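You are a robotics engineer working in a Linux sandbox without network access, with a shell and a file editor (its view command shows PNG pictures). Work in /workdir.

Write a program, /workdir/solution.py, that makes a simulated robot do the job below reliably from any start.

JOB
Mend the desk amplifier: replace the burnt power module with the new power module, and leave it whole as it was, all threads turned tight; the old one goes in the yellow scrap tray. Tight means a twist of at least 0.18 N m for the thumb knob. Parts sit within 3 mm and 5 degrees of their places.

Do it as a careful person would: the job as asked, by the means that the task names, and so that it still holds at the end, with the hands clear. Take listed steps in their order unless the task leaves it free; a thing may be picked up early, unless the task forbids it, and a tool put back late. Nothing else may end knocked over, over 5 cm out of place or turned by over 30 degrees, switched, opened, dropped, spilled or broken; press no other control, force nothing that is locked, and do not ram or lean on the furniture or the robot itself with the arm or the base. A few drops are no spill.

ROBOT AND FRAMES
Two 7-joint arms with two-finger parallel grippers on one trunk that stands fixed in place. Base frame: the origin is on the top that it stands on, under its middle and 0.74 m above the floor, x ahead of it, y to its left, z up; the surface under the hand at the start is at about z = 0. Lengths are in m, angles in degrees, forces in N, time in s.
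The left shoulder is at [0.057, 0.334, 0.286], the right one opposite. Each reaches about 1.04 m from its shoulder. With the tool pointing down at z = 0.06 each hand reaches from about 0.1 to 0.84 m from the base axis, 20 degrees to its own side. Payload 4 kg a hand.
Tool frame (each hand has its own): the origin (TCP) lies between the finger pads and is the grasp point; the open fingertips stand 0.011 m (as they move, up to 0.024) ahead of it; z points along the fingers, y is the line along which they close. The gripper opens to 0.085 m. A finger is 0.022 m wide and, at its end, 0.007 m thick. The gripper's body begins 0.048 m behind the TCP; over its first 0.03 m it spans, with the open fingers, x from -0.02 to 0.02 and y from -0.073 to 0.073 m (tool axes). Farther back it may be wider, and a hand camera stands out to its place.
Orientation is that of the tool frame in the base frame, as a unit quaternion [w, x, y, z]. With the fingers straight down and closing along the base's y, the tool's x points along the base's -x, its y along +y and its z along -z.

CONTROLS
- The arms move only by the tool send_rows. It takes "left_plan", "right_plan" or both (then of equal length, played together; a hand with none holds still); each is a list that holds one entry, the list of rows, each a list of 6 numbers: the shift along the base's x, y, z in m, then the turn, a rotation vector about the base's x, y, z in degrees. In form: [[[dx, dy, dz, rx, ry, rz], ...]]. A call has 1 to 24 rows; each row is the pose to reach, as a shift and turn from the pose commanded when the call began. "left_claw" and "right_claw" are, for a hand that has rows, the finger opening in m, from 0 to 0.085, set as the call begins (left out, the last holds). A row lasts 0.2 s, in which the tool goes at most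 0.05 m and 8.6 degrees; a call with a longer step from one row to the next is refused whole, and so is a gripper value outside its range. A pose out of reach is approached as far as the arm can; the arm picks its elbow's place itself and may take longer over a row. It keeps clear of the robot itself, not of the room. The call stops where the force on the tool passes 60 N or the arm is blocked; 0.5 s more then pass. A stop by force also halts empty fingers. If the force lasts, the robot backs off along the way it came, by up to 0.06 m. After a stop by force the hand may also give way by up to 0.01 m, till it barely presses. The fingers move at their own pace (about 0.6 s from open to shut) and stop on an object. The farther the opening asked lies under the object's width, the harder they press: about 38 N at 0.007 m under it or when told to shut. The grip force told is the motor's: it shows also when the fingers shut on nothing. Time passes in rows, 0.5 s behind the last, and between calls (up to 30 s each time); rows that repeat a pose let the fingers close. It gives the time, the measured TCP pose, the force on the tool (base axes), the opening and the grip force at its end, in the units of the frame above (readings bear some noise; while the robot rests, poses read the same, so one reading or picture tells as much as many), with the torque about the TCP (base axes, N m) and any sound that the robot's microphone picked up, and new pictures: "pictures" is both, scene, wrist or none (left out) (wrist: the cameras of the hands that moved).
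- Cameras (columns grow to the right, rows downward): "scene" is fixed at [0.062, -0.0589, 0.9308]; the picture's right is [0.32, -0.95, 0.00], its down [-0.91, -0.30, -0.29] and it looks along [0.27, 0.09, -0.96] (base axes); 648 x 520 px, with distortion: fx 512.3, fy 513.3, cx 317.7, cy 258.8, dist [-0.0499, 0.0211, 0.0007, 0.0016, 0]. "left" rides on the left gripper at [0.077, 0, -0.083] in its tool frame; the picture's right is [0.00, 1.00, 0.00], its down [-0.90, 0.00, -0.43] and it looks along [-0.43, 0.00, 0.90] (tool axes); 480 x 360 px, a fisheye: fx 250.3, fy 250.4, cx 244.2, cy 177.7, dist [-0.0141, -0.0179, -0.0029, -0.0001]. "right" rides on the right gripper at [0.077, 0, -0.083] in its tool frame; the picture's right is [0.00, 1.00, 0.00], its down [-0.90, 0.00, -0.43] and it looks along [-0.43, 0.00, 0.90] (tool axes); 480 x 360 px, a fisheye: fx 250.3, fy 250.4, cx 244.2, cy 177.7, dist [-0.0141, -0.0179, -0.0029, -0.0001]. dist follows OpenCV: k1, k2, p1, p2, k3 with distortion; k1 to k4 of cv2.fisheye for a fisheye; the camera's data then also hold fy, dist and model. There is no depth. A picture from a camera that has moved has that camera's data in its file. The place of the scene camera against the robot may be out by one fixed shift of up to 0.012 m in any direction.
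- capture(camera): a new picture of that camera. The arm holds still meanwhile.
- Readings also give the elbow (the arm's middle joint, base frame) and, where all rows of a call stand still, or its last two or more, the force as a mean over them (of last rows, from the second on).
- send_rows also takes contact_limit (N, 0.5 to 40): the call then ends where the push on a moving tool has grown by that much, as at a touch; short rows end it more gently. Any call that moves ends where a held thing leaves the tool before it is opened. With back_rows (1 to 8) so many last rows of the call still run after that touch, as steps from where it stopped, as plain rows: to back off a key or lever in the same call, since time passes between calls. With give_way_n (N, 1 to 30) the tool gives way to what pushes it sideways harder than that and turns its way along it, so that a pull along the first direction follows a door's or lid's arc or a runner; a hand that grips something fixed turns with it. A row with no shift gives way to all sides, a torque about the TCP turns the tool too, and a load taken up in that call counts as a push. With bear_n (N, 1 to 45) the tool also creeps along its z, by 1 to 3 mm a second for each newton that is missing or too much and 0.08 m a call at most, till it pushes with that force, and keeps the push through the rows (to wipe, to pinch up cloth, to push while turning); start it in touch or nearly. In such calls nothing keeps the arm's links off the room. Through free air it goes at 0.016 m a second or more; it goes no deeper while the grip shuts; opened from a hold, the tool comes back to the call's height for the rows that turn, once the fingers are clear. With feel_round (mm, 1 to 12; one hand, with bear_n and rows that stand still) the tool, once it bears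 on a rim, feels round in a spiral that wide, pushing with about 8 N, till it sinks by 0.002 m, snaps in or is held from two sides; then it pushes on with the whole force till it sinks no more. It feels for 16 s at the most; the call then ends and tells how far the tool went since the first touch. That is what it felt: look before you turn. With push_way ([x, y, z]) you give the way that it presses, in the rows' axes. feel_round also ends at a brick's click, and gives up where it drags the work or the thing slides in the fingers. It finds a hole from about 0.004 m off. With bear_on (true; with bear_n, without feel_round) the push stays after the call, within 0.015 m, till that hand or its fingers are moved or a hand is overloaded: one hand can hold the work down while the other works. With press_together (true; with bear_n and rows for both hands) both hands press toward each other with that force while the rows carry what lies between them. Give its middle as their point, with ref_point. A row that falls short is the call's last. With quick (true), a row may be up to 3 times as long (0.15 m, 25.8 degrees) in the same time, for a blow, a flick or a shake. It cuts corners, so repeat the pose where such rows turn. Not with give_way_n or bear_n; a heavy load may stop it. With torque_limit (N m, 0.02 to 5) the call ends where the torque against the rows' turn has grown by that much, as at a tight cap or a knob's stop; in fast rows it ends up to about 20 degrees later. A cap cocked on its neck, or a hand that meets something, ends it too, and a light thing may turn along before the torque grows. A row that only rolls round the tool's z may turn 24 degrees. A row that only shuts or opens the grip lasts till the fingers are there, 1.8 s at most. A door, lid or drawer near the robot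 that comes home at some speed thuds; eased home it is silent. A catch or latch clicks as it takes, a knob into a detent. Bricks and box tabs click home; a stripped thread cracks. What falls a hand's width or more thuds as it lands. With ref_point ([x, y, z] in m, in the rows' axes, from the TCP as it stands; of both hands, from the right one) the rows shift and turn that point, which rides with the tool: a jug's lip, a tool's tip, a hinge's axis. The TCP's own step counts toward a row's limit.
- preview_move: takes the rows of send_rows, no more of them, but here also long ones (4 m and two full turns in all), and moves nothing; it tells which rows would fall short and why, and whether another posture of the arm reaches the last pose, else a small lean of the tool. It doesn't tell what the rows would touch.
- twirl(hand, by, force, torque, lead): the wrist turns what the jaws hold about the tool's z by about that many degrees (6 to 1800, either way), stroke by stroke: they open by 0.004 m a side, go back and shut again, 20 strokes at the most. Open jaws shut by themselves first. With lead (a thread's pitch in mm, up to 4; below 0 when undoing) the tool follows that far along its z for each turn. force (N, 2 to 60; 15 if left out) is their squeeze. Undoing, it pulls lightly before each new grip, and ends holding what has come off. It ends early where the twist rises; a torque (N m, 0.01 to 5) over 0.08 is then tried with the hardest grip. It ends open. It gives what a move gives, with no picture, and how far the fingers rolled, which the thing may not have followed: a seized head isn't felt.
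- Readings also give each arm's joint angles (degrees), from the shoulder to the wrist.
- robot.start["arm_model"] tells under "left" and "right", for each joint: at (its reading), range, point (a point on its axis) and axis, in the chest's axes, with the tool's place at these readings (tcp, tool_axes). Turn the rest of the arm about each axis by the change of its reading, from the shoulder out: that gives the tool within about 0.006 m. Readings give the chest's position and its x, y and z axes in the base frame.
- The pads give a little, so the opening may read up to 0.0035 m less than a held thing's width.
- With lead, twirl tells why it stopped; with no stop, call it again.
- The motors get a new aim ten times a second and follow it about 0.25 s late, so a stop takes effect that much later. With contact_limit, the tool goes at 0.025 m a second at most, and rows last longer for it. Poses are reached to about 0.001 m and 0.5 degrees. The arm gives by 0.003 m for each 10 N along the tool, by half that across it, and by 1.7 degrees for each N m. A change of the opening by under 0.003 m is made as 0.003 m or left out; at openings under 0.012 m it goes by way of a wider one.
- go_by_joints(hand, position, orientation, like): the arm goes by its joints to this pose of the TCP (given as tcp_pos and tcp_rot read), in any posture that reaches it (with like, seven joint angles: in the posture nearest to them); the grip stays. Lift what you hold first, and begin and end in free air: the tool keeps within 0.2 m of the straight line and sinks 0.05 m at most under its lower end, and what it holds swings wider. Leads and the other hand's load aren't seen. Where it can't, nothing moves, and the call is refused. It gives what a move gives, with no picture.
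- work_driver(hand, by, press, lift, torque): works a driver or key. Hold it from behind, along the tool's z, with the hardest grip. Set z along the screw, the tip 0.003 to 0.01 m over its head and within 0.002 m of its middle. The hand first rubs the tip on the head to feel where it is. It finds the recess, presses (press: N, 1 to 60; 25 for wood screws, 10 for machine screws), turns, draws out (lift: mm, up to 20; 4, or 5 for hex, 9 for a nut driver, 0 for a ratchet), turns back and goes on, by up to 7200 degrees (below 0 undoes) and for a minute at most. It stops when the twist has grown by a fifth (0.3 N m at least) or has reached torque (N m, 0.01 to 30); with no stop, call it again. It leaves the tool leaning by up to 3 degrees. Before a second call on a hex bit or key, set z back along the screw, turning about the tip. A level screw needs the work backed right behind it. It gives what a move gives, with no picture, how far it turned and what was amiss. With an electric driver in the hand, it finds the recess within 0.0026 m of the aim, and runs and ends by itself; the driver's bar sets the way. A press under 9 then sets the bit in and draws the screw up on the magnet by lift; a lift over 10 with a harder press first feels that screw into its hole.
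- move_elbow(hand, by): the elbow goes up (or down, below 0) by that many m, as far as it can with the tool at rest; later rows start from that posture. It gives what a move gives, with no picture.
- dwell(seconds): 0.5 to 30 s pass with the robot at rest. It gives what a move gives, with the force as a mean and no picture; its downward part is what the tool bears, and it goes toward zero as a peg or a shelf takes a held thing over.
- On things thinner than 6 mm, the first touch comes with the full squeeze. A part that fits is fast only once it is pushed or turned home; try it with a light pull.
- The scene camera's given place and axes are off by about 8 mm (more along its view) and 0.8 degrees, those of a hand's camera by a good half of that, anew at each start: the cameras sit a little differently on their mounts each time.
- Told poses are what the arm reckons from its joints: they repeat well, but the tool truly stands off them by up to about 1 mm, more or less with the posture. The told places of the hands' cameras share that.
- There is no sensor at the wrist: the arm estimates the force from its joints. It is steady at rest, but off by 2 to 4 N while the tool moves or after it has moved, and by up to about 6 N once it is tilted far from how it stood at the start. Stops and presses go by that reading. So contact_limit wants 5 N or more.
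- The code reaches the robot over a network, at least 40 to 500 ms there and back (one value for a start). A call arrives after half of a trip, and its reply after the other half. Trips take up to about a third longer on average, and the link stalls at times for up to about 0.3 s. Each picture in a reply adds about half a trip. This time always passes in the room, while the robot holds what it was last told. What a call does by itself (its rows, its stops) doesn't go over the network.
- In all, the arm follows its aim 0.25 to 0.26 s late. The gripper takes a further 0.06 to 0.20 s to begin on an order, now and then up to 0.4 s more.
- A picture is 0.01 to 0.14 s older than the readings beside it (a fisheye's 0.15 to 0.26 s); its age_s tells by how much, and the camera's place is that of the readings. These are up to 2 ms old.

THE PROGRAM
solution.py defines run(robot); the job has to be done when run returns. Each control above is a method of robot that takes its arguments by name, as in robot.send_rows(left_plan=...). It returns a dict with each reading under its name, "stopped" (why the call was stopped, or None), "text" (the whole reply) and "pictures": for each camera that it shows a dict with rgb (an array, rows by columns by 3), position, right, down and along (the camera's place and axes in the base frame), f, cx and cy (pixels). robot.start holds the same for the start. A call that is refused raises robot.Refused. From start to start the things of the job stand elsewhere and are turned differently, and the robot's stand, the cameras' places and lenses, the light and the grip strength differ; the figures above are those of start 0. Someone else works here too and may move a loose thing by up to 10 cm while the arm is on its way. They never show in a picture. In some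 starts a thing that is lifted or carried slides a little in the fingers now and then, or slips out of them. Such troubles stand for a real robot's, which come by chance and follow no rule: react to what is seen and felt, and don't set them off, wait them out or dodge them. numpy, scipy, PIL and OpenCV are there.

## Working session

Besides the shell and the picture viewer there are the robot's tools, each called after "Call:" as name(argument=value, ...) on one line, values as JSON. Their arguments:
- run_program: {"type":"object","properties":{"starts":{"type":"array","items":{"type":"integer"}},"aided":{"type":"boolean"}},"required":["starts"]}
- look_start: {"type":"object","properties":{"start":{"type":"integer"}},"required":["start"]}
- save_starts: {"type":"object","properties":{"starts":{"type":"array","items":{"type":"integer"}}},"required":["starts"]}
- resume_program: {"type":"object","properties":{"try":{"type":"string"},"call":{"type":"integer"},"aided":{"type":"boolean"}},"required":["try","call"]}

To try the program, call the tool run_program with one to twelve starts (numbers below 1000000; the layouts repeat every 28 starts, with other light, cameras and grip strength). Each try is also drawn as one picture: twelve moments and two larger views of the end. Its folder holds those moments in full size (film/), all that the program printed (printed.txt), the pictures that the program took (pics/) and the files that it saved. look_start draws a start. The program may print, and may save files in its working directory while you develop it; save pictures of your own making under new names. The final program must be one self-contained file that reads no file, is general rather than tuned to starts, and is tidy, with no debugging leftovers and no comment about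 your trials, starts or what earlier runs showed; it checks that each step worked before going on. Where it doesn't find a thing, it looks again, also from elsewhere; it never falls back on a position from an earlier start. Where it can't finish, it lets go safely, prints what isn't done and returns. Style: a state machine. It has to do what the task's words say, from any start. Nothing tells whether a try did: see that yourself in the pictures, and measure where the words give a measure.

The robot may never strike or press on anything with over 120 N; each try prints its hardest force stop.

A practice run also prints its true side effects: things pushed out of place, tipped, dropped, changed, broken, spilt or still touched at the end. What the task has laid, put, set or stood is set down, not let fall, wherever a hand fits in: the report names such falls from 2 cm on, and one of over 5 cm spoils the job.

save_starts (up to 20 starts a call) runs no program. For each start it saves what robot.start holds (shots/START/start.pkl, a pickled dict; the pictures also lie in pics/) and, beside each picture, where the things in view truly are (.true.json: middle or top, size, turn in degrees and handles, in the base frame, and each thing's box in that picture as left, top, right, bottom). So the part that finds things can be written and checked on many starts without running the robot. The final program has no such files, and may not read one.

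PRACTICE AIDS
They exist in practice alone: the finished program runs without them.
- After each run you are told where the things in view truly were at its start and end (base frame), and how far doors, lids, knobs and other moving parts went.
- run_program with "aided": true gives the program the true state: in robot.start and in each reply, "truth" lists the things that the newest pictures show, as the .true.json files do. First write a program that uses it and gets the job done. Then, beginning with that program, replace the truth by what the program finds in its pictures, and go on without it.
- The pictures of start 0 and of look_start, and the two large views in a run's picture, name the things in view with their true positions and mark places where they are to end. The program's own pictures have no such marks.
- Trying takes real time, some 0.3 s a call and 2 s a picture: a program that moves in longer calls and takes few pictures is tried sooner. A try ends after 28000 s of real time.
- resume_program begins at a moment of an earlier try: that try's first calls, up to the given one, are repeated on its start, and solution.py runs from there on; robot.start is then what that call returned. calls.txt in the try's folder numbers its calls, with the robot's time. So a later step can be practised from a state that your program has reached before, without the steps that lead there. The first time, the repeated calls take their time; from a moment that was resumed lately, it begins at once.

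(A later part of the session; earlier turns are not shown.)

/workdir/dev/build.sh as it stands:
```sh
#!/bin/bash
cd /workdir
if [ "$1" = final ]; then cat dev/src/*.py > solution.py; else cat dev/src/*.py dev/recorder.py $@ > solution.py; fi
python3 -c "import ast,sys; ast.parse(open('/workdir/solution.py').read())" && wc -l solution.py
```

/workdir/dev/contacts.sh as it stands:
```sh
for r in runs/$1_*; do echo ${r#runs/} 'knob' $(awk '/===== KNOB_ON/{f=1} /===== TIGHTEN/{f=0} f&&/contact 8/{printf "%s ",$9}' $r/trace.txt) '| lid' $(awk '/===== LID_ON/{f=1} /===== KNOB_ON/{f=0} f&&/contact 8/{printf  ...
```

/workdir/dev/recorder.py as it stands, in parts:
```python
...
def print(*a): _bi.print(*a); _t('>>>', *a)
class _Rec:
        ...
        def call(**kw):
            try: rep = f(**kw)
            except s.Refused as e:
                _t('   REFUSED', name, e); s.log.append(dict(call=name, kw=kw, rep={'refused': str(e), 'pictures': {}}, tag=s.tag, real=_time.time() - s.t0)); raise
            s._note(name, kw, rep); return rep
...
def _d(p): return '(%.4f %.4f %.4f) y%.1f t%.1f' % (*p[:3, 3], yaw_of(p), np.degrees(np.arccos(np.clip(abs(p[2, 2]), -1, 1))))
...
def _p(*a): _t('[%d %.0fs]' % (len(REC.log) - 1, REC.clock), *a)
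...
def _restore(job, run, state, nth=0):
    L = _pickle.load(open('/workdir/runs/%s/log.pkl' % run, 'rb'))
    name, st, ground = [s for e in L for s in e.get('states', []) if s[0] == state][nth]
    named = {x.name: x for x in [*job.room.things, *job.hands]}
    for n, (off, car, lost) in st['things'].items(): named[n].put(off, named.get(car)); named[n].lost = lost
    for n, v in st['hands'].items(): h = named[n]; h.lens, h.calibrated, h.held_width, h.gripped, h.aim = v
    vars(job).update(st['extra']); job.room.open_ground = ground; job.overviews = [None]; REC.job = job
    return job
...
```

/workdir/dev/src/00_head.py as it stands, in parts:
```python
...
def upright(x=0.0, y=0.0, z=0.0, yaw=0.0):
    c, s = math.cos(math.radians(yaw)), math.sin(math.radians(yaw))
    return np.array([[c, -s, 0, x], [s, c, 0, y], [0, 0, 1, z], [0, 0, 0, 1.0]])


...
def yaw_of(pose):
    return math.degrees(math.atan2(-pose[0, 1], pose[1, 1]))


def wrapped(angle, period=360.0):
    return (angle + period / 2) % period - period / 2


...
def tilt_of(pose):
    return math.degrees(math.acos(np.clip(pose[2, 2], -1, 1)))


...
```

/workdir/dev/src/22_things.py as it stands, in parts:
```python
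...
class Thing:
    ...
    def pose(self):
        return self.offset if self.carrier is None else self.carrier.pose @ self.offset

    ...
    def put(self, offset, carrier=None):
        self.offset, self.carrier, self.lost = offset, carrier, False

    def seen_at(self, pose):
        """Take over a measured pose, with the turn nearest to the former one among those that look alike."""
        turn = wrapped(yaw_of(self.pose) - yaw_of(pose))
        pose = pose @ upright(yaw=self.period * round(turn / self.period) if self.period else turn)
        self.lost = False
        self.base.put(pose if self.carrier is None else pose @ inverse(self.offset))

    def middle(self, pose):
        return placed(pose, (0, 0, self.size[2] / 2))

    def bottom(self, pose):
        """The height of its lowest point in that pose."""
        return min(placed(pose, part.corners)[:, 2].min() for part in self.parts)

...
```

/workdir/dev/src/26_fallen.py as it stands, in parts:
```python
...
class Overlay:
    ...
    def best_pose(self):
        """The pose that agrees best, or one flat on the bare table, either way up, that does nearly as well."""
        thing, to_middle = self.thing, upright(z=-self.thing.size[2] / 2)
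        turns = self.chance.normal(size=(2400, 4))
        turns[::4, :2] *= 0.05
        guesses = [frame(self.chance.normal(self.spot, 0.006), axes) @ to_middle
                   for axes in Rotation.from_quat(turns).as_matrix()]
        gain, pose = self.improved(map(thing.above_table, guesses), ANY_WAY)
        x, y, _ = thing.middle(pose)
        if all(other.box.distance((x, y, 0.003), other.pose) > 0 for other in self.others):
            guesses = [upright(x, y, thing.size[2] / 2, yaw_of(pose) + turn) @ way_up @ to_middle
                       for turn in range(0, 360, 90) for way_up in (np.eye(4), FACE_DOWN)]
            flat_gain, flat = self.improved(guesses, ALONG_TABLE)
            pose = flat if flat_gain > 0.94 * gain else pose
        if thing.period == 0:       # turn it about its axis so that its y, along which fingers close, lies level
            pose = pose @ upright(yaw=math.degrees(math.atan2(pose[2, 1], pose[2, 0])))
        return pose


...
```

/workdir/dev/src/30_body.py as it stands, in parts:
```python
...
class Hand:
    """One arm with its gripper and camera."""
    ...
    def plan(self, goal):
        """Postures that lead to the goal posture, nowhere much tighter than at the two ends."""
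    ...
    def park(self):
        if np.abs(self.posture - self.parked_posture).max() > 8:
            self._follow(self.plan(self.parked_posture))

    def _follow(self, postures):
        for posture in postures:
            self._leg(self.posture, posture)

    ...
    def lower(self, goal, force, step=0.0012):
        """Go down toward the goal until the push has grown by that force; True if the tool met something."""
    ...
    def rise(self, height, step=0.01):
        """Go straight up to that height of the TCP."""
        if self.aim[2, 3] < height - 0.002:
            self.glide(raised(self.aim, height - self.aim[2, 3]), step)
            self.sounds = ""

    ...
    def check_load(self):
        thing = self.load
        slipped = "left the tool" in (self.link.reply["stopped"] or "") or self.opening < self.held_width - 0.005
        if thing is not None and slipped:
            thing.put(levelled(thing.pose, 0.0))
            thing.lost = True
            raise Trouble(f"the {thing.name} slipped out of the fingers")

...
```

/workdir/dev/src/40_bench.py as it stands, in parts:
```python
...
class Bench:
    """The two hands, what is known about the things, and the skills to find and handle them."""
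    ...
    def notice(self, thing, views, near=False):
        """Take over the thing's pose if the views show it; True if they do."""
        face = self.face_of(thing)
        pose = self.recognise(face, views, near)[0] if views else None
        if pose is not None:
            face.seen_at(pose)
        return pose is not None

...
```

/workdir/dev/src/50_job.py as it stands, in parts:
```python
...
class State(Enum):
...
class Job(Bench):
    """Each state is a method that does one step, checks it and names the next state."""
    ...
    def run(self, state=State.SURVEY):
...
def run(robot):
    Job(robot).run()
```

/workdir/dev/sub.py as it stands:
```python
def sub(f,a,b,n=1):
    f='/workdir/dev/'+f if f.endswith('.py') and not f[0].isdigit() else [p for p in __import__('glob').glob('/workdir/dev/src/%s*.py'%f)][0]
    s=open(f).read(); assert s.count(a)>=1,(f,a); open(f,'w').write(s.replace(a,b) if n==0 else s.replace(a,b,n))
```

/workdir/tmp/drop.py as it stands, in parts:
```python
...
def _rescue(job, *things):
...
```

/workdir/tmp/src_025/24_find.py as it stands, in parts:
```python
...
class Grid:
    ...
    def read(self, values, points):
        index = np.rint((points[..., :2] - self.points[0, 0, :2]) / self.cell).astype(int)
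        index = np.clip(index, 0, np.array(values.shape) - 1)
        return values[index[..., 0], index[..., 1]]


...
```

```bash
cd /workdir && sed -n '/LID_ON/,/KNOB_ON/p' runs/027_start38/trace.txt | cut -c1-200; bash dev/contacts.sh 027 | tail -30
```

```text
[132 494s] ===== LID_ON
[132 494s]   pick lid right (0.2963 -0.2163 0.0000) y30.2 t0.0 err(-0.7 0.1 0.0) 0 tilt 0 grip (0.0000 0.0000 0.0325) y-90.0 t0.0 lean 0 w52 gap 0.029
[140 508s]   track r z0.153 lid s1.00 (0.2965 -0.2160 0.0000) y29.9 t0.0 err(-0.4 0.3 0.0) -0 tilt 0
[142 511s]   track r z0.062 lid s0.99 (0.2966 -0.2164 0.0000) y29.9 t0.0 err(-0.5 -0.2 0.0) -0 tilt 0
[148 522s]   load lid s0.95 slid [ 0.6  0.1 10.7] [-0.2  0.3  0.2] err(-0.0 -0.6 1.1) -0 tilt 0
[151 526s]   load lid s0.84 slid [ 0.6  0.1 10.7] [-0.2  0.4  0.3] err(0.3 -0.1 1.4) 0 tilt 0
[151 526s]   track r z0.164 amplifier s0.97 (0.2060 0.0106 0.0000) y-126.7 t0.0 err(-0.5 -0.3 0.0) 0 tilt 0
[154 535s]   contact 8 z 0.0860 load z 0.0423 [-0.7, 0.1, 1.0]
[157 538s]   track r z0.135 lid s0.99 (0.2062 0.0109 0.0420) y53.2 t0.0 err(0.0 -0.3 0.0) 0 tilt 0
[157 538s] ===== KNOB_ON
027_start36 knob 0.0742 | lid 0.0425 | mod 0.0088 | tw l2280T@0.1069 r2180T@0.0954
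027_start37 knob | lid | mod 0.0005 0.0290 0.0229 0.0226 | tw l2280T@0.1052
027_start38 knob 0.0743 | lid 0.0423 | mod 0.0092 | tw l2280T@0.1069 r2180T@0.0921
027_start42 knob 0.0746 | lid 0.0423 | mod 0.0092 | tw l2290T@0.1048 l2175T@0.0925
027_start53 knob 0.0739 | lid 0.0424 | mod 0.0000 0.0087 | tw r2300T@0.1041 r2164T@0.0951
027_start58 knob 0.0750 | lid 0.0428 | mod 0.0014 0.0089 | tw r2300T@0.1040 r2190T@0.0925
```

```bash
cd /workdir && (timeout 550 python3 tmp/s1.py 3 29 9 | cut -c1-260); grep -n "^ *21[3-7]" runs/027_start37/calls.txt | cut -c1-160; cat > tmp/x1.py <<'EOF'
def _run(robot):
    j = _restore(Job(robot), '027_start37', 'NEW_IN', 1)
    j.new.put(upright(0.13, 0.16)); _rescue(j, j.new)
EOF
dev/build.sh tmp/drop.py tmp/x1.py
```

```text
29 new module (0, 104) (0.12 -0.17) 5s l lean 1 w54 gap 0.010 -> lean 0 tilt 105 | r lean 30 w26 gap 0.009 -> lean 60 tilt 15
29 new module (0, -104) (0.25 -0.27) 3s r lean 29 w26 gap 0.009 -> lean 60 tilt 15
29 new module (112, 0) (0.22 -0.22) 3s l lean 37 w30 gap 0.010 -> lean 60 tilt 15
29 new module (0, 180) (0.17 -0.33) 6s r lean 45 w54 gap 0.010 -> lean 30 tilt 105 | l lean 30 w26 gap 0.009 -> lean 60 tilt 15
29 thumb knob (0, 90) (0.32 0.06) 3s l lean 15 w27 gap 0.010 -> lean 60 tilt 15
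29 thumb knob (0, 180) (0.33 -0.19) 9s l lean 30 w27 gap 0.006 -> lean 60 tilt 90 | l lean 0 w27 gap 0.010 -> lean 60 tilt 30
9 new module (0, 104) (0.31 0.10) 3s l lean 14 w54 gap 0.009 -> lean 60 tilt 30
9 new module (0, -104) (0.13 0.23) 2s l lean 44 w26 gap 0.009 -> lean 60 tilt 0
9 new module (112, 0) (0.15 0.16) 3s r lean 22 w30 gap 0.010 -> lean 60 tilt 30
9 new module (0, 180) (0.15 0.23) 9s r lean 30 w54 gap 0.010 -> lean 45 tilt 105 | r lean 15 w54 gap 0.010 -> lean 15 tilt 105 | l lean 45 w26 gap 0.009 -> lean 60 tilt 0
9 thumb knob (0, 90) (0.25 0.31) 3s l lean 30 w27 gap 0.010 -> lean 60 tilt 0
9 thumb knob (0, 180) (0.30 -0.29) 9s l lean 60 w27 gap 0.009 -> lean 30 tilt 90 | r lean 30 w27 gap 0.010 -> lean 60 tilt 0
213:213 755.5 s send_rows
214:214 755.7 s capture
215:215 758.5 s go_by_joints
216:216 760.0 s go_by_joints
217:217 760.2 s capture
2031 solution.py
```

Call:
resume_program(try="027_start37", call=215, aided=true)

```text
start 37: the program ran to its end; ended at 1047 s after 85 calls; force stops 0; side effects: none; picture: runs/028_start37/film.png
truly, at the start (base frame, m): amplifier case middle [0.258, 0.008, 0.04], turned -117.0 degrees; amplifier lid middle [0.259, 0.008, 0.055], turned -117.0 degrees; new power module middle [0.093, -0.063, 0.018], turned -165.0 degrees; thumb knob middle [0.259, 0.008, 0.075], turned -117.0 degrees; scrap tray top [0.25, 0.195, 0.004], turned -90.0 degrees; leaflet middle [0.502, 0.102, 0.133], turned -82.0 degrees; lid middle [0.42, 0.47, 0.23], turned -70.0 degrees; yellow scrap tray middle [0.25, 0.195, 0.012], turned -90.0 degrees; water bottle middle [0.42, 0.47, 0.127], turned -70.0 degrees; mug middle [0.28, 0.48, 0.068], turned -120.0 degrees; parts bin middle [0.62, 0.5, 0.083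], turned -90.0 degrees
truly, at the end (base frame, m): amplifier case middle [0.258, 0.008, 0.04], turned -117.0 degrees; amplifier lid middle [0.211, -0.169, 0.013], turned 150.0 degrees; new power module middle [0.1, -0.1, 0.018], turned -30.0 degrees; thumb knob middle [0.152, 0.072, 0.007], turned -179.0 degrees; burnt power module middle [0.25, 0.196, 0.022], turned 0.0 degrees; yellow scrap tray middle [0.25, 0.195, 0.012], turned -90.0 degrees; leaflet middle [0.502, 0.102, 0.133], turned -82.0 degrees
truly, parts that move: kitchen scale tare button slides from 0 (shut) to 2 (open) mm: -0 at the start, -0 to -0 on the way, -0 at the end
  .. the new module was let go before it stood upright
  .. the new module was let go before it stood upright
rescued [('new module', 'err(-0.2 0.2 0.0) 1 tilt 0')] rounds 2 calls 85
```

```bash
cd /workdir && cat > tmp/inj.py <<'EOF'

# ---- dev-only slip injector: _PLAN = [(state, where, amount)], where in lift (height), travel (share), down
_PLAN = []
def _due(hand, where):
    if hand.load is not None and _PLAN and _PLAN[0][1] == where and _PLAN[0][0] == REC.tag and not getattr(REC, 'busy', False):
        return _PLAN.pop(0)
def _slip(hand, what):
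    thing = hand.load
    hand.link.call('send_rows', **{hand.name + '_plan': [[[0] * 6] * 3], hand.name + '_claw': hand.held_width + 0.005})
    _bi.print('INJECT', what, thing.name, _d(thing.pose)); _p('INJECT', what, _d(thing.pose))
    hand.link.reply = dict(hand.link.reply, stopped='left the tool'); hand.check_load()
_lo, _tr, _td, _rc = Bench.lift_out, Hand.travel, Bench.touch_down, Job.recover
def _lift_out(hand):
    d = _due(hand, 'lift')
    if d:
        hand.rise(hand.pose[2, 3] + min(0.02, d[2]), 0.002); hand.rise(hand.pose[2, 3] + d[2] - 0.02); _slip(hand, d)
    _lo(hand)
def _travel(hand, goal):
    d = _due(hand, 'travel')
    if d:
        hand.other.park(); way = np.array([hand.posture, *hand.plan(goal)]); at = d[2] * (len(way) - 1); n = min(int(at), len(way) - 2)
        hand._follow([*way[1:n + 1], way[n] + (at - n) * (way[n + 1] - way[n])]); _slip(hand, d)
    _tr(hand, goal)
def _touch_down(hand, *a):
    d = _due(hand, 'down')
    if d: hand.rise(hand.pose[2, 3] + d[2]); _slip(hand, d)
    return _td(hand, *a)
def _recover(job, trouble):
    REC.busy = True
    try: _rc(job, trouble)
    finally: REC.busy = False
Bench.lift_out, Hand.travel, Bench.touch_down, Job.recover = staticmethod(_lift_out), _travel, staticmethod(_touch_down), _recover
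def _until(job, first, last):
    """run from a state until another one begins"""
    class Stop(BaseException): pass
    def stop(): raise Stop
    setattr(job, last.lower(), stop)
    try: job.run(State[first])
    except Stop: _bi.print('reached', last)
EOF
cat > tmp/x1.py <<'EOF'
def _run(robot):
    j = _restore(Job(robot), '022_start29', 'LID_OFF')
    _PLAN[:] = [('LID_OFF', 'lift', 0.06), ('LID_ON', 'travel', 0.7), ('LID_ON', 'down', 0.0)]
    _until(j, 'LID_OFF', 'KNOB_ON')
EOF
dev/build.sh tmp/inj.py tmp/x1.py
```

```text
2031 solution.py
```

Call:
resume_program(try="022_start29", call=55, aided=true)

```text
start 29: the program ran to its end; ended at 564 s after 126 calls; force stops 0; side effects: none; picture: runs/029_start29/film.png
truly, at the start (base frame, m): amplifier case middle [0.222, -0.041, 0.04], turned -159.0 degrees; amplifier lid middle [0.222, -0.041, 0.055], turned -159.0 degrees; new power module middle [0.235, -0.315, 0.018], turned -95.0 degrees; thumb knob middle [0.222, -0.042, 0.075], turned -159.0 degrees; scrap tray top [0.25, 0.195, 0.004], turned -90.0 degrees; leaflet middle [0.463, -0.091, 0.133], turned -86.0 degrees; lid middle [0.42, 0.47, 0.23], turned -70.0 degrees; yellow scrap tray middle [0.25, 0.195, 0.012], turned -90.0 degrees
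truly, at the end (base frame, m): amplifier case middle [0.222, -0.041, 0.04], turned -159.0 degrees; amplifier lid middle [0.222, -0.041, 0.055], turned -159.0 degrees; new power module middle [0.184, -0.056, 0.025], turned -159.0 degrees; thumb knob middle [0.308, -0.18, 0.007], turned -135.0 degrees; burnt power module middle [0.25, 0.196, 0.022], turned 179.0 degrees; scrap tray top [0.25, 0.196, 0.004], turned -90.0 degrees; leaflet middle [0.463, -0.091, 0.133], turned -86.0 degrees; yellow scrap tray middle [0.25, 0.196, 0.012], turned -90.0 degrees
truly, parts that move: kitchen scale tare button slides from 0 (shut) to 2 (open) mm: -0 at the start, -0 to -0 on the way, -0 at the end
While trying to plug the new module in: the new module slipped out of the fingers.
reached KNOB_ON
```

```bash
cd /workdir; sed -n '/NEW_IN/,/LID_ON/p' runs/029_start29/trace.txt | cut -c1-200; sed -i "s/getattr(REC, 'busy', False)/vars(REC).get('busy')/" tmp/inj.py; dev/build.sh tmp/inj.py tmp/x1.py
```

```text
[44 396s] ===== NEW_IN
[44 396s]   pick new module left (0.2361 -0.3153 0.0000) y-95.4 t0.0 err(0.2 1.1 0.0) -0 tilt 0 grip (0.0000 -0.0040 0.0460) y180.0 t0.0 lean 0 w26 gap 0.031
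[51 409s]   track l z0.141 new module s0.99 (0.2349 -0.3156 0.0000) y-95.2 t0.0 err(0.6 -0.0 0.0) -0 tilt 0
[53 411s]   track l z0.075 new module s0.96 (0.2354 -0.3156 0.0000) y-95.2 t0.0 err(0.6 0.4 0.0) -0 tilt 0
[59 420s]   load new module s0.77 slid [-0.  -0.1 -0.3] [ 0.  0. -0.] err(0.3 -0.0 -0.7) -0 tilt 0
   [60 424s go_by_joints] thud stopped (left hand): the held thing left the tool; the commanded pose is now the measured one
>>> While trying to plug the new module in: the new module slipped out of the fingers.
[60 424s]   search new module
[68 443s]   fallen new module 4 agree 0.47 [ 0.211 -0.186  0.018] tilt 0 bottom 0.0000 ('err', array([-0.1, -0.4, -0.5]), 'tilt', 0)
[76 480s]   fallen new module 4 agree 0.45 [ 0.211 -0.187  0.018] tilt 0 bottom 0.0000 ('err', array([ 0.4, -0.6, -0.5]), 'tilt', 0)
[76 480s] ===== NEW_IN
[76 480s]   pick new module left (0.2114 -0.1866 0.0000) y-132.1 t0.0 err(0.2 0.7 0.0) -0 tilt 0 grip (0.0000 -0.0040 0.0460) y180.0 t0.0 lean 0 w26 gap 0.010
[80 492s]   track l z0.141 new module s0.99 (0.2111 -0.1863 0.0000) y-131.8 t0.0 err(0.2 0.2 0.0) 0 tilt 0
[82 494s]   track l z0.075 new module s0.91 (0.2110 -0.1862 0.0000) y-131.8 t0.0 err(0.2 0.1 0.0) 0 tilt 0
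[88 503s]   load new module s0.89 slid [ 0.1 -0.1 -0.3] [ 0.1  0.7 -0. ] err(0.5 -0.1 0.2) -1 tilt 0
[91 506s]   load new module s0.97 slid [ 0.1 -0.1 -0.5] [ 0.2  0.5 -0.2] err(-0.0 0.5 0.3) 0 tilt 1
[91 506s]   track l z0.141 amplifier s1.00 (0.2213 -0.0421 0.0000) y-158.9 t0.0 err(1.0 0.8 0.0) 0 tilt 0
[93 508s]   load new module s0.98 slid [ 0.1 -0.2 -0.5] [ 0.2  0.3 -0.1] err(0.7 1.0 0.3) 0 tilt 0
[93 508s]   track l z0.102 amplifier s1.00 (0.2212 -0.0421 0.0000) y-158.9 t0.0 err(1.1 0.7 0.0) 0 tilt 0
[96 514s]   contact 8 z 0.0543 load z 0.0088 [-0.1, 0.4, 1.9]
   [97 518s send_rows] snap stopped in row 18 (left hand): the force on the tool changed by as much as was asked; the commanded pose now l
[97 518s]   contact 18 z 0.0530 load z 0.0075 [0.6, -0.5, 0.6]
[100 522s]   track l z0.136 amplifier s1.00 (0.2216 -0.0423 0.0000) y-158.9 t0.0 err(0.8 1.1 0.0) 0 tilt 0
[100 522s]   confirm new module s1.00 off 0.6 err(-0.0 0.8 0.0) 0 tilt 0
[100 522s] ===== LID_ON
2031 solution.py
```

Call:
resume_program(try="022_start29", call=55, aided=true)

```text
start 29: the program ran to its end; ended at 1087 s after 280 calls; force stops 0; side effects: none; picture: runs/030_start29/film.png
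truly, at the start (base frame, m): amplifier case middle [0.222, -0.041, 0.04], turned -159.0 degrees; amplifier lid middle [0.222, -0.041, 0.055], turned -159.0 degrees; new power module middle [0.235, -0.315, 0.018], turned -95.0 degrees; thumb knob middle [0.222, -0.042, 0.075], turned -159.0 degrees; scrap tray top [0.25, 0.195, 0.004], turned -90.0 degrees; leaflet middle [0.463, -0.091, 0.133], turned -86.0 degrees; lid middle [0.42, 0.47, 0.23], turned -70.0 degrees; yellow scrap tray middle [0.25, 0.195, 0.012], turned -90.0 degrees
truly, at the end (base frame, m): amplifier case middle [0.222, -0.041, 0.04], turned -159.0 degrees; amplifier lid middle [0.222, -0.042, 0.055], turned 21.0 degrees; thumb knob middle [0.308, -0.18, 0.007], turned -135.0 degrees; burnt power module middle [0.25, 0.195, 0.022], turned 180.0 degrees; scrap tray top [0.25, 0.195, 0.004], turned -90.0 degrees; leaflet middle [0.463, -0.091, 0.133], turned -86.0 degrees; yellow scrap tray middle [0.25, 0.195, 0.012], turned -90.0 degrees
truly, parts that move: kitchen scale tare button slides from 0 (shut) to 2 (open) mm: -0 at the start, -0 to -0 on the way, -0 at the end
INJECT ('LID_OFF', 'lift', 0.06) lid (0.2217 -0.0414 0.1014) y21.5 t0.1
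While trying to take the lid off: the lid slipped out of the fingers.
While trying to take the lid off: the lid was shifted to where it can be gripped.
INJECT ('LID_ON', 'travel', 0.7) lid (0.2247 -0.1083 0.0987) y78.9 t5.4
While trying to put the lid back on: the lid slipped out of the fingers.
While trying to put the lid back on: the lid slipped out of the fingers.
While trying to put the lid back on: the lid is no longer where it was.
INJECT ('LID_ON', 'down', 0.0) lid (0.2212 -0.0429 0.0802) y21.8 t0.3
While trying to put the lid back on: the lid slipped out of the fingers.
While trying to put the lid back on: the lid was shifted to where it can be gripped.
reached KNOB_ON
```

```bash
cd /workdir; grep -v "track\|  load" runs/030_start29/trace.txt | cut -c1-210; grep -n "load lid" runs/030_start29/trace.txt | cut -c1-140
```

```text
[0 321s] ===== LID_OFF
[0 321s]   pick lid right (0.2216 -0.0414 0.0420) y21.5 t0.0 err(-0.1 0.7 0.0) 1 tilt 0 grip (0.0000 0.0000 0.0325) y-90.0 t0.0 lean 0 w52 gap 0.063
[12 340s] INJECT ('LID_OFF', 'lift', 0.06) (0.2217 -0.0414 0.1014) y21.5 t0.1
>>> While trying to take the lid off: the lid slipped out of the fingers.
[12 340s]   search lid
[24 367s]   fallen lid 4 agree 0.84 [ 0.222 -0.042  0.052] tilt 0 bottom 0.0382 ('err', array([-0.2,  0.1, -3.5]), 'tilt', 0)
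[32 399s]   fallen lid 4 agree 0.84 [ 0.223 -0.043  0.051] tilt 3 bottom 0.0349 ('err', array([ 0.6, -0.9, -3.9]), 'tilt', 0)
[32 399s]   pick lid left (0.2223 -0.0422 0.0381) y-158.9 t3.2 err(-0.2 0.3 -3.9) 0 tilt 0 grip (0.0000 0.0000 0.0335) y-90.0 t0.0 lean 3 w52 gap 0.010
[41 424s]   set_down lid (0.2000 -0.2160 0.0000) y-150.0 t0.0 tilt 0 lean 2
[44 434s]   contact 8 z 0.0317 load z 0.0014 [0.2, -0.7, 0.8]
>>> While trying to take the lid off: the lid was shifted to where it can be gripped.
[47 438s]   search lid
[56 464s]   fallen lid 4 agree 0.76 [ 0.199 -0.215  0.013] tilt 0 bottom 0.0000 ('err', array([-1.1, -0.1,  0. ]), 'tilt', 0)
[65 498s]   fallen lid 4 agree 0.77 [ 0.199 -0.215  0.013] tilt 0 bottom 0.0000 ('err', array([-0.7,  0.2,  0. ]), 'tilt', 0)
[65 498s] ===== LID_OFF
[67 508s] ===== OLD_OUT
[67 508s]   pick burnt module right (0.1848 -0.0563 0.0070) y-158.7 t0.0 err(0.3 0.2 0.0) 0 tilt 0 grip (0.0000 -0.0040 0.0460) y180.0 t0.0 lean 0 w26 gap 0.043
   [80 531s send_rows] pop 
[87 538s]   set_down burnt module (0.2489 0.1956 0.0040) y-179.8 t0.0 tilt 0 lean 1
[90 546s]   contact 8 z 0.0499 load z 0.0057 [-1.1, 0.1, 2.8]
[93 549s]   confirm burnt module s0.88 off 0.6 err(0.9 -1.0 0.0) 0 tilt 0
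[93 549s] ===== NEW_IN
[93 549s]   pick new module left (0.2361 -0.3153 0.0000) y-95.4 t0.0 err(0.2 1.1 0.0) -0 tilt 0 grip (0.0000 -0.0040 0.0460) y-0.0 t0.0 lean 0 w26 gap 0.023
[116 586s]   contact 8 z 0.0544 load z 0.0079 [-1.5, 0.5, 1.4]
   [117 590s send_rows] snap stopped in row 18 (left hand): the force on the tool changed by as much as was asked; the commanded pose now l
[117 590s]   contact 18 z 0.0533 load z 0.0068 [-1.6, -0.6, -3.2]
[120 594s]   confirm new module s1.00 off 0.3 err(0.2 0.5 0.0) -1 tilt 0
[120 594s] ===== LID_ON
[120 594s]   pick lid left (0.1993 -0.2148 0.0000) y-149.8 t0.0 err(0.5 -0.6 0.0) 0 tilt 0 grip (0.0000 0.0000 0.0325) y-90.0 t0.0 lean 0 w52 gap 0.029
[134 621s] INJECT ('LID_ON', 'travel', 0.7) (0.2247 -0.1083 0.0987) y78.9 t5.4
>>> While trying to put the lid back on: the lid slipped out of the fingers.
[134 621s]   search lid
[142 640s]   fallen lid 4 agree 0.88 [ 0.227 -0.115  0.051] tilt 29 bottom 0.0000 ('err', array([-0.6, -1. , -0.1]), 'tilt', 28)
[150 674s]   fallen lid 4 agree 0.87 [ 0.227 -0.114  0.05 ] tilt 28 bottom 0.0000 ('err', array([-1.1, -0.2, -1.4]), 'tilt', 28)
[150 674s]   pick lid left (0.2256 -0.1083 0.0381) y83.5 t27.7 err(5.4 3.0 41.1) 6 tilt 28 grip (0.0000 0.0000 0.0335) y-90.0 t0.0 lean 28 w52 gap 0.010
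[159 701s]   set_down lid (0.2600 -0.2880 0.0000) y180.0 t0.0 tilt 0 lean 1
   [161 708s send_rows]  stopped in row 22 (left hand): the held thing left the tool; the commanded pose is now the measured one
>>> While trying to put the lid back on: the lid slipped out of the fingers.
[162 711s]   search lid
[170 732s]   fallen lid 4 agree 0.75 [ 0.26  -0.287  0.013] tilt 0 bottom 0.0000 ('err', array([-1. , -0.1,  0. ]), 'tilt', 0)
[178 767s]   fallen lid 4 agree 0.74 [ 0.261 -0.288  0.013] tilt 0 bottom 0.0000 ('err', array([ 0.1, -0.7,  0. ]), 'tilt', 0)
[178 767s] ===== LID_ON
[178 767s]   pick lid left (0.2611 -0.2877 0.0000) y180.0 t0.0 err(-0.1 0.7 0.0) -0 tilt 0 grip (0.0000 0.0000 0.0325) y90.0 t0.0 lean 0 w52 gap 0.029
>>> While trying to put the lid back on: the lid is no longer where it was.
[185 793s]   search lid
[193 812s]   fallen lid 4 agree 0.79 [ 0.201 -0.342  0.013] tilt 0 bottom 0.0000 ('err', array([-1. , -0.1,  0. ]), 'tilt', 0)
[193 812s]   fallen lid 4 agree 0.79 [ 0.201 -0.342  0.013] tilt 0 bottom 0.0000 ('err', array([-1.1, -0.3,  0. ]), 'tilt', 0)
[193 812s] ===== LID_ON
[193 812s]   pick lid left (0.2009 -0.3423 0.0000) y-0.0 t0.0 err(-1.1 -0.3 0.0) -1 tilt 0 grip (0.0000 0.0000 0.0325) y-90.0 t0.0 lean 0 w52 gap 0.011
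[211 884s] INJECT ('LID_ON', 'down', 0.0) (0.2212 -0.0429 0.0802) y21.8 t0.3
>>> While trying to put the lid back on: the lid slipped out of the fingers.
[212 884s]   search lid
[220 904s]   fallen lid 4 agree 0.84 [ 0.222 -0.042  0.051] tilt 1 bottom 0.0369 ('err', array([ 0.5,  0.3, -3.6]), 'tilt', 0)
[228 937s]   fallen lid 4 agree 0.83 [ 0.222 -0.042  0.052] tilt 0 bottom 0.0385 ('err', array([-0.4, -0.3, -3.2]), 'tilt', 0)
[228 937s]   pick lid left (0.2216 -0.0422 0.0388) y21.3 t0.2 err(-0.5 -0.1 -3.2) 0 tilt 0 grip (0.0000 0.0000 0.0335) y90.0 t0.0 lean 0 w52 gap 0.010
[237 963s]   set_down lid (0.2600 -0.2880 0.0000) y-0.0 t0.0 tilt 0 lean 0
[240 974s]   contact 8 z 0.0306 load z 0.0006 [0.7, -0.2, -0.1]
>>> While trying to put the lid back on: the lid was shifted to where it can be gripped.
[243 978s]   search lid
[251 1000s]   fallen lid 4 agree 0.75 [ 0.26  -0.289  0.013] tilt 0 bottom 0.0000 ('err', array([ 0.1, -1. ,  0. ]), 'tilt', 0)
[259 1034s]   fallen lid 4 agree 0.76 [ 0.261 -0.29   0.013] tilt 0 bottom 0.0000 ('err', array([ 1.1, -1.6,  0. ]), 'tilt', 0)
[259 1034s] ===== LID_ON
[259 1034s]   pick lid left (0.2611 -0.2896 0.0000) y180.0 t0.0 err(-1.1 1.6 0.0) -0 tilt 0 grip (0.0000 0.0000 0.0325) y90.0 t0.0 lean 0 w52 gap 0.029
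[277 1084s]   contact 8 z 0.0750 load z 0.0425 [0.5, 1.1, -0.7]
calls 281 clock 1087.2 real 709
11:[40 422s]   load lid s0.57 slid [-0.5 -0.1 -4.6] [ 0.3  2.1 -0.3] err(0.4 1.0 0.7) 0 tilt 0
53:[132 612s]   load lid s0.86 slid [-0.1 -0.  -0.1] [-0.   0.1  0. ] err(0.7 -0.6 0.7) 0 tilt 0
60:[158 695s]   load lid s0.90 slid [-1.1 -0.2 -1.6] [0.3 1.1 0.1] err(5.2 2.4 42.4) 5 tilt 28
78:[204 862s]   load lid s0.89 slid [-0.1  0.  -0.3] [-0. -0.  0.] err(0.2 -0.7 0.4) -0 tilt 0
79:[208 879s]   load lid s0.85 slid [ 0.  -0.   4.9] [ 0.1  0.1 -0. ] err(-0.0 -0.7 0.5) 0 tilt 0
87:[236 960s]   load lid s0.75 slid [-0.5 -0.1 -4. ] [ 0.1 -0.1 -0.2] err(-0.2 0.9 0.8) 0 tilt 0
99:[271 1067s]   load lid s0.91 slid [-0.  -0.  -0.1] [ 0.1  0.  -0.1] err(0.5 1.2 0.1) 0 tilt 0
100:[274 1077s]   load lid s0.79 slid [-0.   0.  -0.2] [-0.   0.  -0.2] err(-0.6 -0.0 0.9) -0 tilt 0
```

```bash
cd /workdir && cat > tmp/a.py <<'EOF'
exec(open('/workdir/dev/sub.py').read())
sub('22', '''        """Take over a measured pose, with the turn nearest to the former one among those that look alike."""
        turn = wrapped(yaw_of(self.pose) - yaw_of(pose))
        pose = pose @ upright(yaw=self.period * round(turn / self.period) if self.period else turn)
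        self.lost = False
''', '''        """Take over a measured pose, with the turn nearest to the former one among those that look alike.

        A round thing that lies tipped is instead taken with its y level, since fingers close along that.
        """
        turn = wrapped(yaw_of(self.pose) - yaw_of(pose))
        if self.period:
            turn = self.period * round(turn / self.period)
        elif tilt_of(pose) > 1:
            turn = math.degrees(math.atan2(pose[2, 1], pose[2, 0]))
        pose = pose @ upright(yaw=turn)
        self.lost = False
''')
sub('26', '''        if thing.period == 0:       # turn it about its axis so that its y, along which fingers close, lies level
            pose = pose @ upright(yaw=math.degrees(math.atan2(pose[2, 1], pose[2, 0])))
''', '')
sub('40', '''        if pose is not None:
            thing.put(pose)
''', '''        if pose is not None:
            thing.seen_at(pose)
''')
EOF
python3 tmp/a.py
cat > tmp/x1.py <<'EOF'
def _run(robot):
    j = _restore(Job(robot), '022_start29', 'KNOB_ON')
    _PLAN[:] = [('KNOB_ON', 'travel', 0.85), ('KNOB_ON', 'down', 0.01), ('KNOB_ON', 'travel', 1.0), ('KNOB_ON', 'travel', 0.6)]
    j.TRIES = 30
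    _until(j, 'KNOB_ON', 'TIGHTEN')
EOF
dev/build.sh tmp/inj.py tmp/x1.py
```

```text
2037 solution.py
```

Call:
resume_program(try="022_start29", call=152, aided=true)

```text
start 29: the program ran to its end; ended at 5083 s after 1361 calls; force stops 0; side effects: none; picture: runs/031_start29/film.png
truly, at the start (base frame, m): amplifier case middle [0.222, -0.041, 0.04], turned -159.0 degrees; amplifier lid middle [0.222, -0.041, 0.055], turned -159.0 degrees; new power module middle [0.235, -0.315, 0.018], turned -95.0 degrees; thumb knob middle [0.222, -0.042, 0.075], turned -159.0 degrees; scrap tray top [0.25, 0.195, 0.004], turned -90.0 degrees; leaflet middle [0.463, -0.091, 0.133], turned -86.0 degrees; lid middle [0.42, 0.47, 0.23], turned -70.0 degrees; yellow scrap tray middle [0.25, 0.195, 0.012], turned -90.0 degrees
truly, at the end (base frame, m): amplifier case middle [0.221, -0.041, 0.04], turned -159.0 degrees; amplifier lid middle [0.222, -0.041, 0.055], turned -159.0 degrees; thumb knob middle [0.124, 0.377, 0.014], turned 141.0 degrees; burnt power module middle [0.249, 0.195, 0.022], turned 179.0 degrees; scrap tray top [0.25, 0.196, 0.004], turned -90.0 degrees
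ipped.
INJECT ('KNOB_ON', 'travel', 1.0) thumb knob (0.2224 -0.0415 0.0948) y-158.9 t0.2
While trying to set the thumb knob on its stud: the thumb knob slipped out of the fingers.
While trying to set the thumb knob on its stud: the thumb knob was shifted to where it can be gripped.
While trying to set the thumb knob on its stud: the thumb knob stands elsewhere now.
While trying to set the thumb knob on its stud: the thumb knob stands elsewhere now.
INJECT ('KNOB_ON', 'travel', 0.6) thumb knob (0.1817 0.0108 0.0963) y-155.2 t0.2
While trying to set the thumb knob on its stud: the thumb knob slipped out of the fingers.
While trying to set the thumb knob on its stud: the thumb knob is nowhere to be seen.
While trying to set the thumb knob on its stud: the thumb knob is nowhere to be seen.
While trying to set the thumb knob on its stud: the thumb knob is nowhere to be seen.
While trying to set the thumb knob on its stud: the thumb knob is nowhere to be seen.
While trying to set the thumb knob on its stud: the thumb knob is nowhere to be seen.
While trying to set the thumb knob on its stud: the thumb knob is nowhere to be seen.
While trying to set the thumb knob on its stud: the thumb knob is nowhere to be seen.
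While trying to set the thumb knob on its stud: the thumb knob is nowhere to be seen.
While trying to set the thumb knob on its stud: the thumb knob is nowhere to be seen.
While trying to set the thumb knob on its stud: the thumb knob is nowhere to be seen.
While trying to set the thumb knob on its stud: the thumb knob is nowhere to be seen.
While trying to set the thumb knob on its stud: the thumb knob is nowhere to be seen.
While trying to set the thumb knob on its stud: the thumb knob is nowhere to be seen.
While trying to set the thumb knob on its stud: the thumb knob is nowhere to be seen.
While trying to set the thumb knob on its stud: the thumb knob is nowhere to be seen.
While trying to set the thumb knob on its stud: the thumb knob is nowhere to be seen.
While trying to set the thumb knob on its stud: the thumb knob is nowhere to be seen.
While trying to set the thumb knob on its stud: the thumb knob is nowhere to be seen.
While trying to set the thumb knob on its stud: the thumb knob is nowhere to be seen.
While trying to set the thumb knob on its stud: the thumb knob is nowhere to be seen.
While trying to set the thumb knob on its stud: the thumb knob is nowhere to be seen.
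Not done: set the thumb knob on its stud; turn the thumb knob tight.
```

```bash
cd /workdir; grep -v "track\|  load" runs/031_start29/trace.txt | cut -c1-260 | head -80; tail -1 runs/031_start29/trace.txt
```

```text
[0 485s] ===== KNOB_ON
[0 485s]   pick thumb knob right (0.3075 -0.1795 0.0000) y-0.0 t0.0 err(-0.5 0.5 0.0) -0 tilt 0 grip (0.0000 0.0000 0.0245) y-45.0 t0.0 lean 0 w27 gap 0.014
[14 506s] INJECT ('KNOB_ON', 'travel', 0.85) (0.2408 -0.0597 0.0951) y18.4 t0.0
>>> While trying to set the thumb knob on its stud: the thumb knob slipped out of the fingers.
[15 508s]   search thumb knob
[26 533s]   fallen thumb knob 4 agree 0.58 [ 0.242 -0.061  0.076] tilt 16 bottom 0.0670 ('err', array([ 0.7, -0.8,  1.2]), 'tilt', 0)
[34 563s]   fallen thumb knob 4 agree 0.45 [ 0.243 -0.06   0.075] tilt 31 bottom 0.0649 ('err', array([1.8, 0.3, 0.4]), 'tilt', 0)
[34 563s]   pick thumb knob left (0.2460 -0.0582 0.0694) y24.6 t30.5 err(5.3 -0.5 1.4) -0 tilt 0 grip (0.0116 0.0000 0.0232) y-0.0 t15.0 lean 16 w27 gap 0.008
[43 584s]   set_down thumb knob (0.2720 -0.1920 0.0000) y90.0 t0.0 tilt 0 lean 15
[46 592s]   contact 8 z 0.0257 load z 0.0025 [-0.4, 0.9, -1.1]
>>> While trying to set the thumb knob on its stud: the thumb knob was shifted to where it can be gripped.
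[50 597s]   search thumb knob
[58 618s]   fallen thumb knob 4 agree 0.93 [ 0.273 -0.202  0.007] tilt 0 bottom 0.0000 ('err', array([0.4, 0. , 0. ]), 'tilt', 0)
[66 648s]   fallen thumb knob 4 agree 0.87 [ 0.273 -0.202  0.007] tilt 0 bottom 0.0000 ('err', array([ 0.3, -0.1,  0. ]), 'tilt', 0)
[66 648s] ===== KNOB_ON
[66 648s]   pick thumb knob left (0.2733 -0.2021 0.0000) y90.0 t0.0 err(-0.1 -0.3 0.0) -0 tilt 0 grip (0.0000 0.0000 0.0245) y-90.0 t0.0 lean 0 w27 gap 0.014
[85 674s] INJECT ('KNOB_ON', 'down', 0.01) (0.2220 -0.0413 0.0968) y66.0 t0.1
>>> While trying to set the thumb knob on its stud: the thumb knob slipped out of the fingers.
[86 675s]   search thumb knob
[94 694s]   fallen thumb knob 4 agree 0.62 [ 0.223 -0.042  0.086] tilt 157 bottom 0.0747 ('err', array([ 1.3, -0.1,  5.5]), 'tilt', 0)
[102 723s]   fallen thumb knob 4 agree 0.50 [ 0.222 -0.042  0.08 ] tilt 9 bottom 0.0717 ('err', array([-0.2,  0.2, -1. ]), 'tilt', 0)
[102 723s]   pick thumb knob left (0.2207 -0.0413 0.0731) y156.7 t9.2 err(1.4 -0.1 -0.9) -0 tilt 0 grip (0.0000 0.0000 0.0256) y-135.0 t0.0 lean 9 w27 gap 0.010
[111 748s]   set_down thumb knob (0.1760 0.0720 0.0000) y-150.0 t0.0 tilt 0 lean 1
[114 756s]   contact 8 z 0.0246 load z 0.0000 [-0.6, 0.1, 1.0]
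>>> While trying to set the thumb knob on its stud: the thumb knob was shifted to where it can be gripped.
[118 762s]   search thumb knob
[130 789s]   fallen thumb knob 4 agree 0.90 [0.177 0.073 0.007] tilt 0 bottom 0.0000 ('err', array([0.1, 0.2, 0. ]), 'tilt', 0)
[138 819s]   fallen thumb knob 4 agree 0.88 [0.177 0.073 0.007] tilt 0 bottom 0.0000 ('err', array([-0. ,  0.1,  0. ]), 'tilt', 0)
[138 819s] ===== KNOB_ON
[138 819s]   pick thumb knob right (0.1770 0.0731 0.0000) y-150.1 t0.0 err(-0.1 -0.1 0.0) -0 tilt 0 grip (0.0000 0.0000 0.0245) y90.0 t0.0 lean 0 w27 gap 0.014
[152 846s] INJECT ('KNOB_ON', 'travel', 1.0) (0.2224 -0.0415 0.0948) y-158.9 t0.2
>>> While trying to set the thumb knob on its stud: the thumb knob slipped out of the fingers.
[153 847s]   search thumb knob
[165 876s]   fallen thumb knob 4 agree 0.62 [ 0.221 -0.042  0.086] tilt 156 bottom 0.0735 ('err', array([-1. ,  0. ,  4.5]), 'tilt', 0)
[173 906s]   fallen thumb knob 4 agree 0.59 [ 0.222 -0.042  0.08 ] tilt 10 bottom 0.0716 ('err', array([-0.4,  0.4, -1. ]), 'tilt', 0)
[173 906s]   pick thumb knob left (0.2208 -0.0407 0.0731) y128.1 t9.7 err(1.8 0.1 -0.9) 0 tilt 0 grip (0.0000 0.0000 0.0256) y-135.0 t0.0 lean 10 w27 gap 0.010
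[182 932s]   set_down thumb knob (0.1760 0.0720 0.0000) y-150.0 t0.0 tilt 0 lean 1
[185 940s]   contact 8 z 0.0243 load z -0.0004 [-0.4, 0.8, 1.1]
>>> While trying to set the thumb knob on its stud: the thumb knob was shifted to where it can be gripped.
[189 945s]   search thumb knob
[200 972s]   fallen thumb knob 4 agree 0.89 [0.178 0.074 0.007] tilt 0 bottom 0.0000 ('err', array([0.3, 0.5, 0. ]), 'tilt', 0)
[208 1000s]   fallen thumb knob 4 agree 0.90 [0.178 0.073 0.007] tilt 0 bottom 0.0000 ('err', array([0.1, 0.5, 0. ]), 'tilt', 0)
[208 1000s] ===== KNOB_ON
[208 1000s]   pick thumb knob right (0.1781 0.0735 0.0000) y-149.8 t0.0 err(-0.3 -0.4 0.0) 0 tilt 0 grip (0.0000 0.0000 0.0245) y45.0 t0.0 lean 0 w27 gap 0.014
>>> While trying to set the thumb knob on its stud: the thumb knob stands elsewhere now.
[215 1017s] ===== KNOB_ON
[215 1017s]   pick thumb knob right (0.1176 0.0756 0.0000) y-149.8 t0.0 err(-17.6 10.7 0.0) 0 tilt 0 grip (0.0000 0.0000 0.0245) y45.0 t0.0 lean 0 w27 gap 0.014
>>> While trying to set the thumb knob on its stud: the thumb knob stands elsewhere now.
[219 1022s] ===== KNOB_ON
[219 1022s]   pick thumb knob right (0.0965 0.0765 0.0000) y-149.8 t0.0 err(0.2 -0.7 0.0) 0 tilt 0 grip (0.0000 0.0000 0.0245) y-0.0 t0.0 lean 0 w27 gap 0.013
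[232 1042s] INJECT ('KNOB_ON', 'travel', 0.6) (0.1817 0.0108 0.0963) y-155.2 t0.2
>>> While trying to set the thumb knob on its stud: the thumb knob slipped out of the fingers.
[233 1042s]   search thumb knob
[241 1066s]   fallen thumb knob not found 4 [[0.056, 0.0, 0.07], [0.389, 0.042, 0.07], [0.035, 0.009, 0.046]] {'name': 'thumb knob', 'centre': [0.124, 0.377, 0.014], 'size': [0.028, 0.028, 0.014], 'yaw': 141.0, 'tilt': 90, 'foot_top_z': [-0.002, 0.031]}
[249 1095s]   fallen thumb knob 4 agree 0.62 [0.397 0.041 0.069] tilt 93 bottom 0.0546 ('err', array([ 272.6, -336.1,   54.7]), 'tilt', 90)
[260 1135s]   fallen thumb knob not found 4 [[0.397, 0.041, 0.069]] {'name': 'thumb knob', 'centre': [0.124, 0.377, 0.014], 'size': [0.028, 0.028, 0.014], 'yaw': 141.0, 'tilt': 90, 'foot_top_z': [-0.002, 0.031]}
[268 1157s]   fallen thumb knob not found 4 [[0.383, -0.117, 0.034], [0.203, -0.114, 0.022], [0.269, -0.087, 0.022]] {'name': 'thumb knob', 'centre': [0.124, 0.377, 0.014], 'size': [0.028, 0.028, 0.014], 'yaw': 141.0, 'tilt': 90, 'foot_top_z': [-0.002, 0.031]}
[279 1192s]   fallen thumb knob 4 agree 0.50 [0.251 0.187 0.02 ] tilt 35 bottom 0.0094 ('err', array([ 127.1, -190.3,    6.3]), 'tilt', 90)
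[287 1221s]   fallen thumb knob not found 4 [[0.251, 0.187, 0.02]] {'name': 'thumb knob', 'centre': [0.124, 0.377, 0.014], 'size': [0.028, 0.028, 0.014], 'yaw': 141.0, 'tilt': 90, 'foot_top_z': [-0.002, 0.031]}
>>> While trying to set the thumb knob on its stud: the thumb knob is nowhere to be seen.
[287 1221s]   search thumb knob
[295 1243s]   fallen thumb knob not found 4 [[0.056, 0.003, 0.07], [0.389, 0.042, 0.07], [0.035, 0.012, 0.046]] {'name': 'thumb knob', 'centre': [0.124, 0.377, 0.014], 'size': [0.028, 0.028, 0.014], 'yaw': 141.0, 'tilt': 90, 'foot_top_z': [-0.002, 0.031]}
[303 1274s]   fallen thumb knob 4 agree 0.63 [0.394 0.041 0.067] tilt 87 bottom 0.0526 ('err', array([ 269.6, -335.8,   52.6]), 'tilt', 90)
[314 1312s]   fallen thumb knob not found 4 [[0.394, 0.041, 0.067]] {'name': 'thumb knob', 'centre': [0.124, 0.377, 0.014], 'size': [0.028, 0.028, 0.014], 'yaw': 141.0, 'tilt': 90, 'foot_top_z': [-0.002, 0.031]}
[322 1334s]   fallen thumb knob not found 4 [[0.38, -0.12, 0.034], [0.266, -0.087, 0.022], [0.203, -0.114, 0.022]] {'name': 'thumb knob', 'centre': [0.124, 0.377, 0.014], 'size': [0.028, 0.028, 0.014], 'yaw': 141.0, 'tilt': 90, 'foot_top_z': [-0.002, 0.031]}
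[333 1371s]   fallen thumb knob 4 agree 0.48 [0.251 0.188 0.019] tilt 36 bottom 0.0076 ('err', array([ 127.2, -189.4,    4.6]), 'tilt', 90)
[341 1399s]   fallen thumb knob not found 4 [[0.251, 0.188, 0.019]] {'name': 'thumb knob', 'centre': [0.124, 0.377, 0.014], 'size': [0.028, 0.028, 0.014], 'yaw': 141.0, 'tilt': 90, 'foot_top_z': [-0.002, 0.031]}
>>> While trying to set the thumb knob on its stud: the thumb knob is nowhere to be seen.
[341 1399s]   search thumb knob
[349 1420s]   fallen thumb knob not found 4 [[0.389, 0.042, 0.07], [0.065, 0.003, 0.082], [0.044, 0.012, 0.058]] {'name': 'thumb knob', 'centre': [0.124, 0.377, 0.014], 'size': [0.028, 0.028, 0.014], 'yaw': 141.0, 'tilt': 90, 'foot_top_z': [-0.002, 0.031]}
[357 1451s]   fallen thumb knob 4 agree 0.60 [0.397 0.041 0.068] tilt 92 bottom 0.0542 ('err', array([ 273. , -336.2,   54.1]), 'tilt', 90)
[368 1488s]   fallen thumb knob not found 4 [[0.397, 0.041, 0.068]] {'name': 'thumb knob', 'centre': [0.124, 0.377, 0.014], 'size': [0.028, 0.028, 0.014], 'yaw': 141.0, 'tilt': 90, 'foot_top_z': [-0.002, 0.031]}
[376 1510s]   fallen thumb knob not found 4 [[0.38, -0.12, 0.034], [0.269, -0.087, 0.022], [0.203, -0.114, 0.022]] {'name': 'thumb knob', 'centre': [0.124, 0.377, 0.014], 'size': [0.028, 0.028, 0.014], 'yaw': 141.0, 'tilt': 90, 'foot_top_z': [-0.002, 0.031]}
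[387 1548s]   fallen thumb knob 4 agree 0.49 [0.252 0.187 0.022] tilt 42 bottom 0.0104 ('err', array([ 127.6, -189.6,    7.6]), 'tilt', 90)
[395 1578s]   fallen thumb knob not found 4 [[0.252, 0.187, 0.022]] {'name': 'thumb knob', 'centre': [0.124, 0.377, 0.014], 'size': [0.028, 0.028, 0.014], 'yaw': 141.0, 'tilt': 90, 'foot_top_z': [-0.002, 0.031]}
>>> While trying to set the thumb knob on its stud: the thumb knob is nowhere to be seen.
[395 1578s]   search thumb knob
[403 1600s]   fallen thumb knob not found 4 [[0.389, 0.039, 0.07], [0.056, 0.003, 0.07], [0.035, 0.012, 0.046]] {'name': 'thumb knob', 'centre': [0.124, 0.377, 0.014], 'size': [0.028, 0.028, 0.014], 'yaw': 141.0, 'tilt': 90, 'foot_top_z': [-0.002, 0.031]}
[411 1631s]   fallen thumb knob 4 agree 0.61 [0.394 0.041 0.067] tilt 86 bottom 0.0528 ('err', array([ 269.7, -336.1,   52.8]), 'tilt', 90)
[422 1669s]   fallen thumb knob not found 4 [[0.394, 0.041, 0.067]] {'name': 'thumb knob', 'centre': [0.124, 0.377, 0.014], 'size': [0.028, 0.028, 0.014], 'yaw': 141.0, 'tilt': 90, 'foot_top_z': [-0.002, 0.031]}
calls 1362 clock 5083.4 real 5208
```

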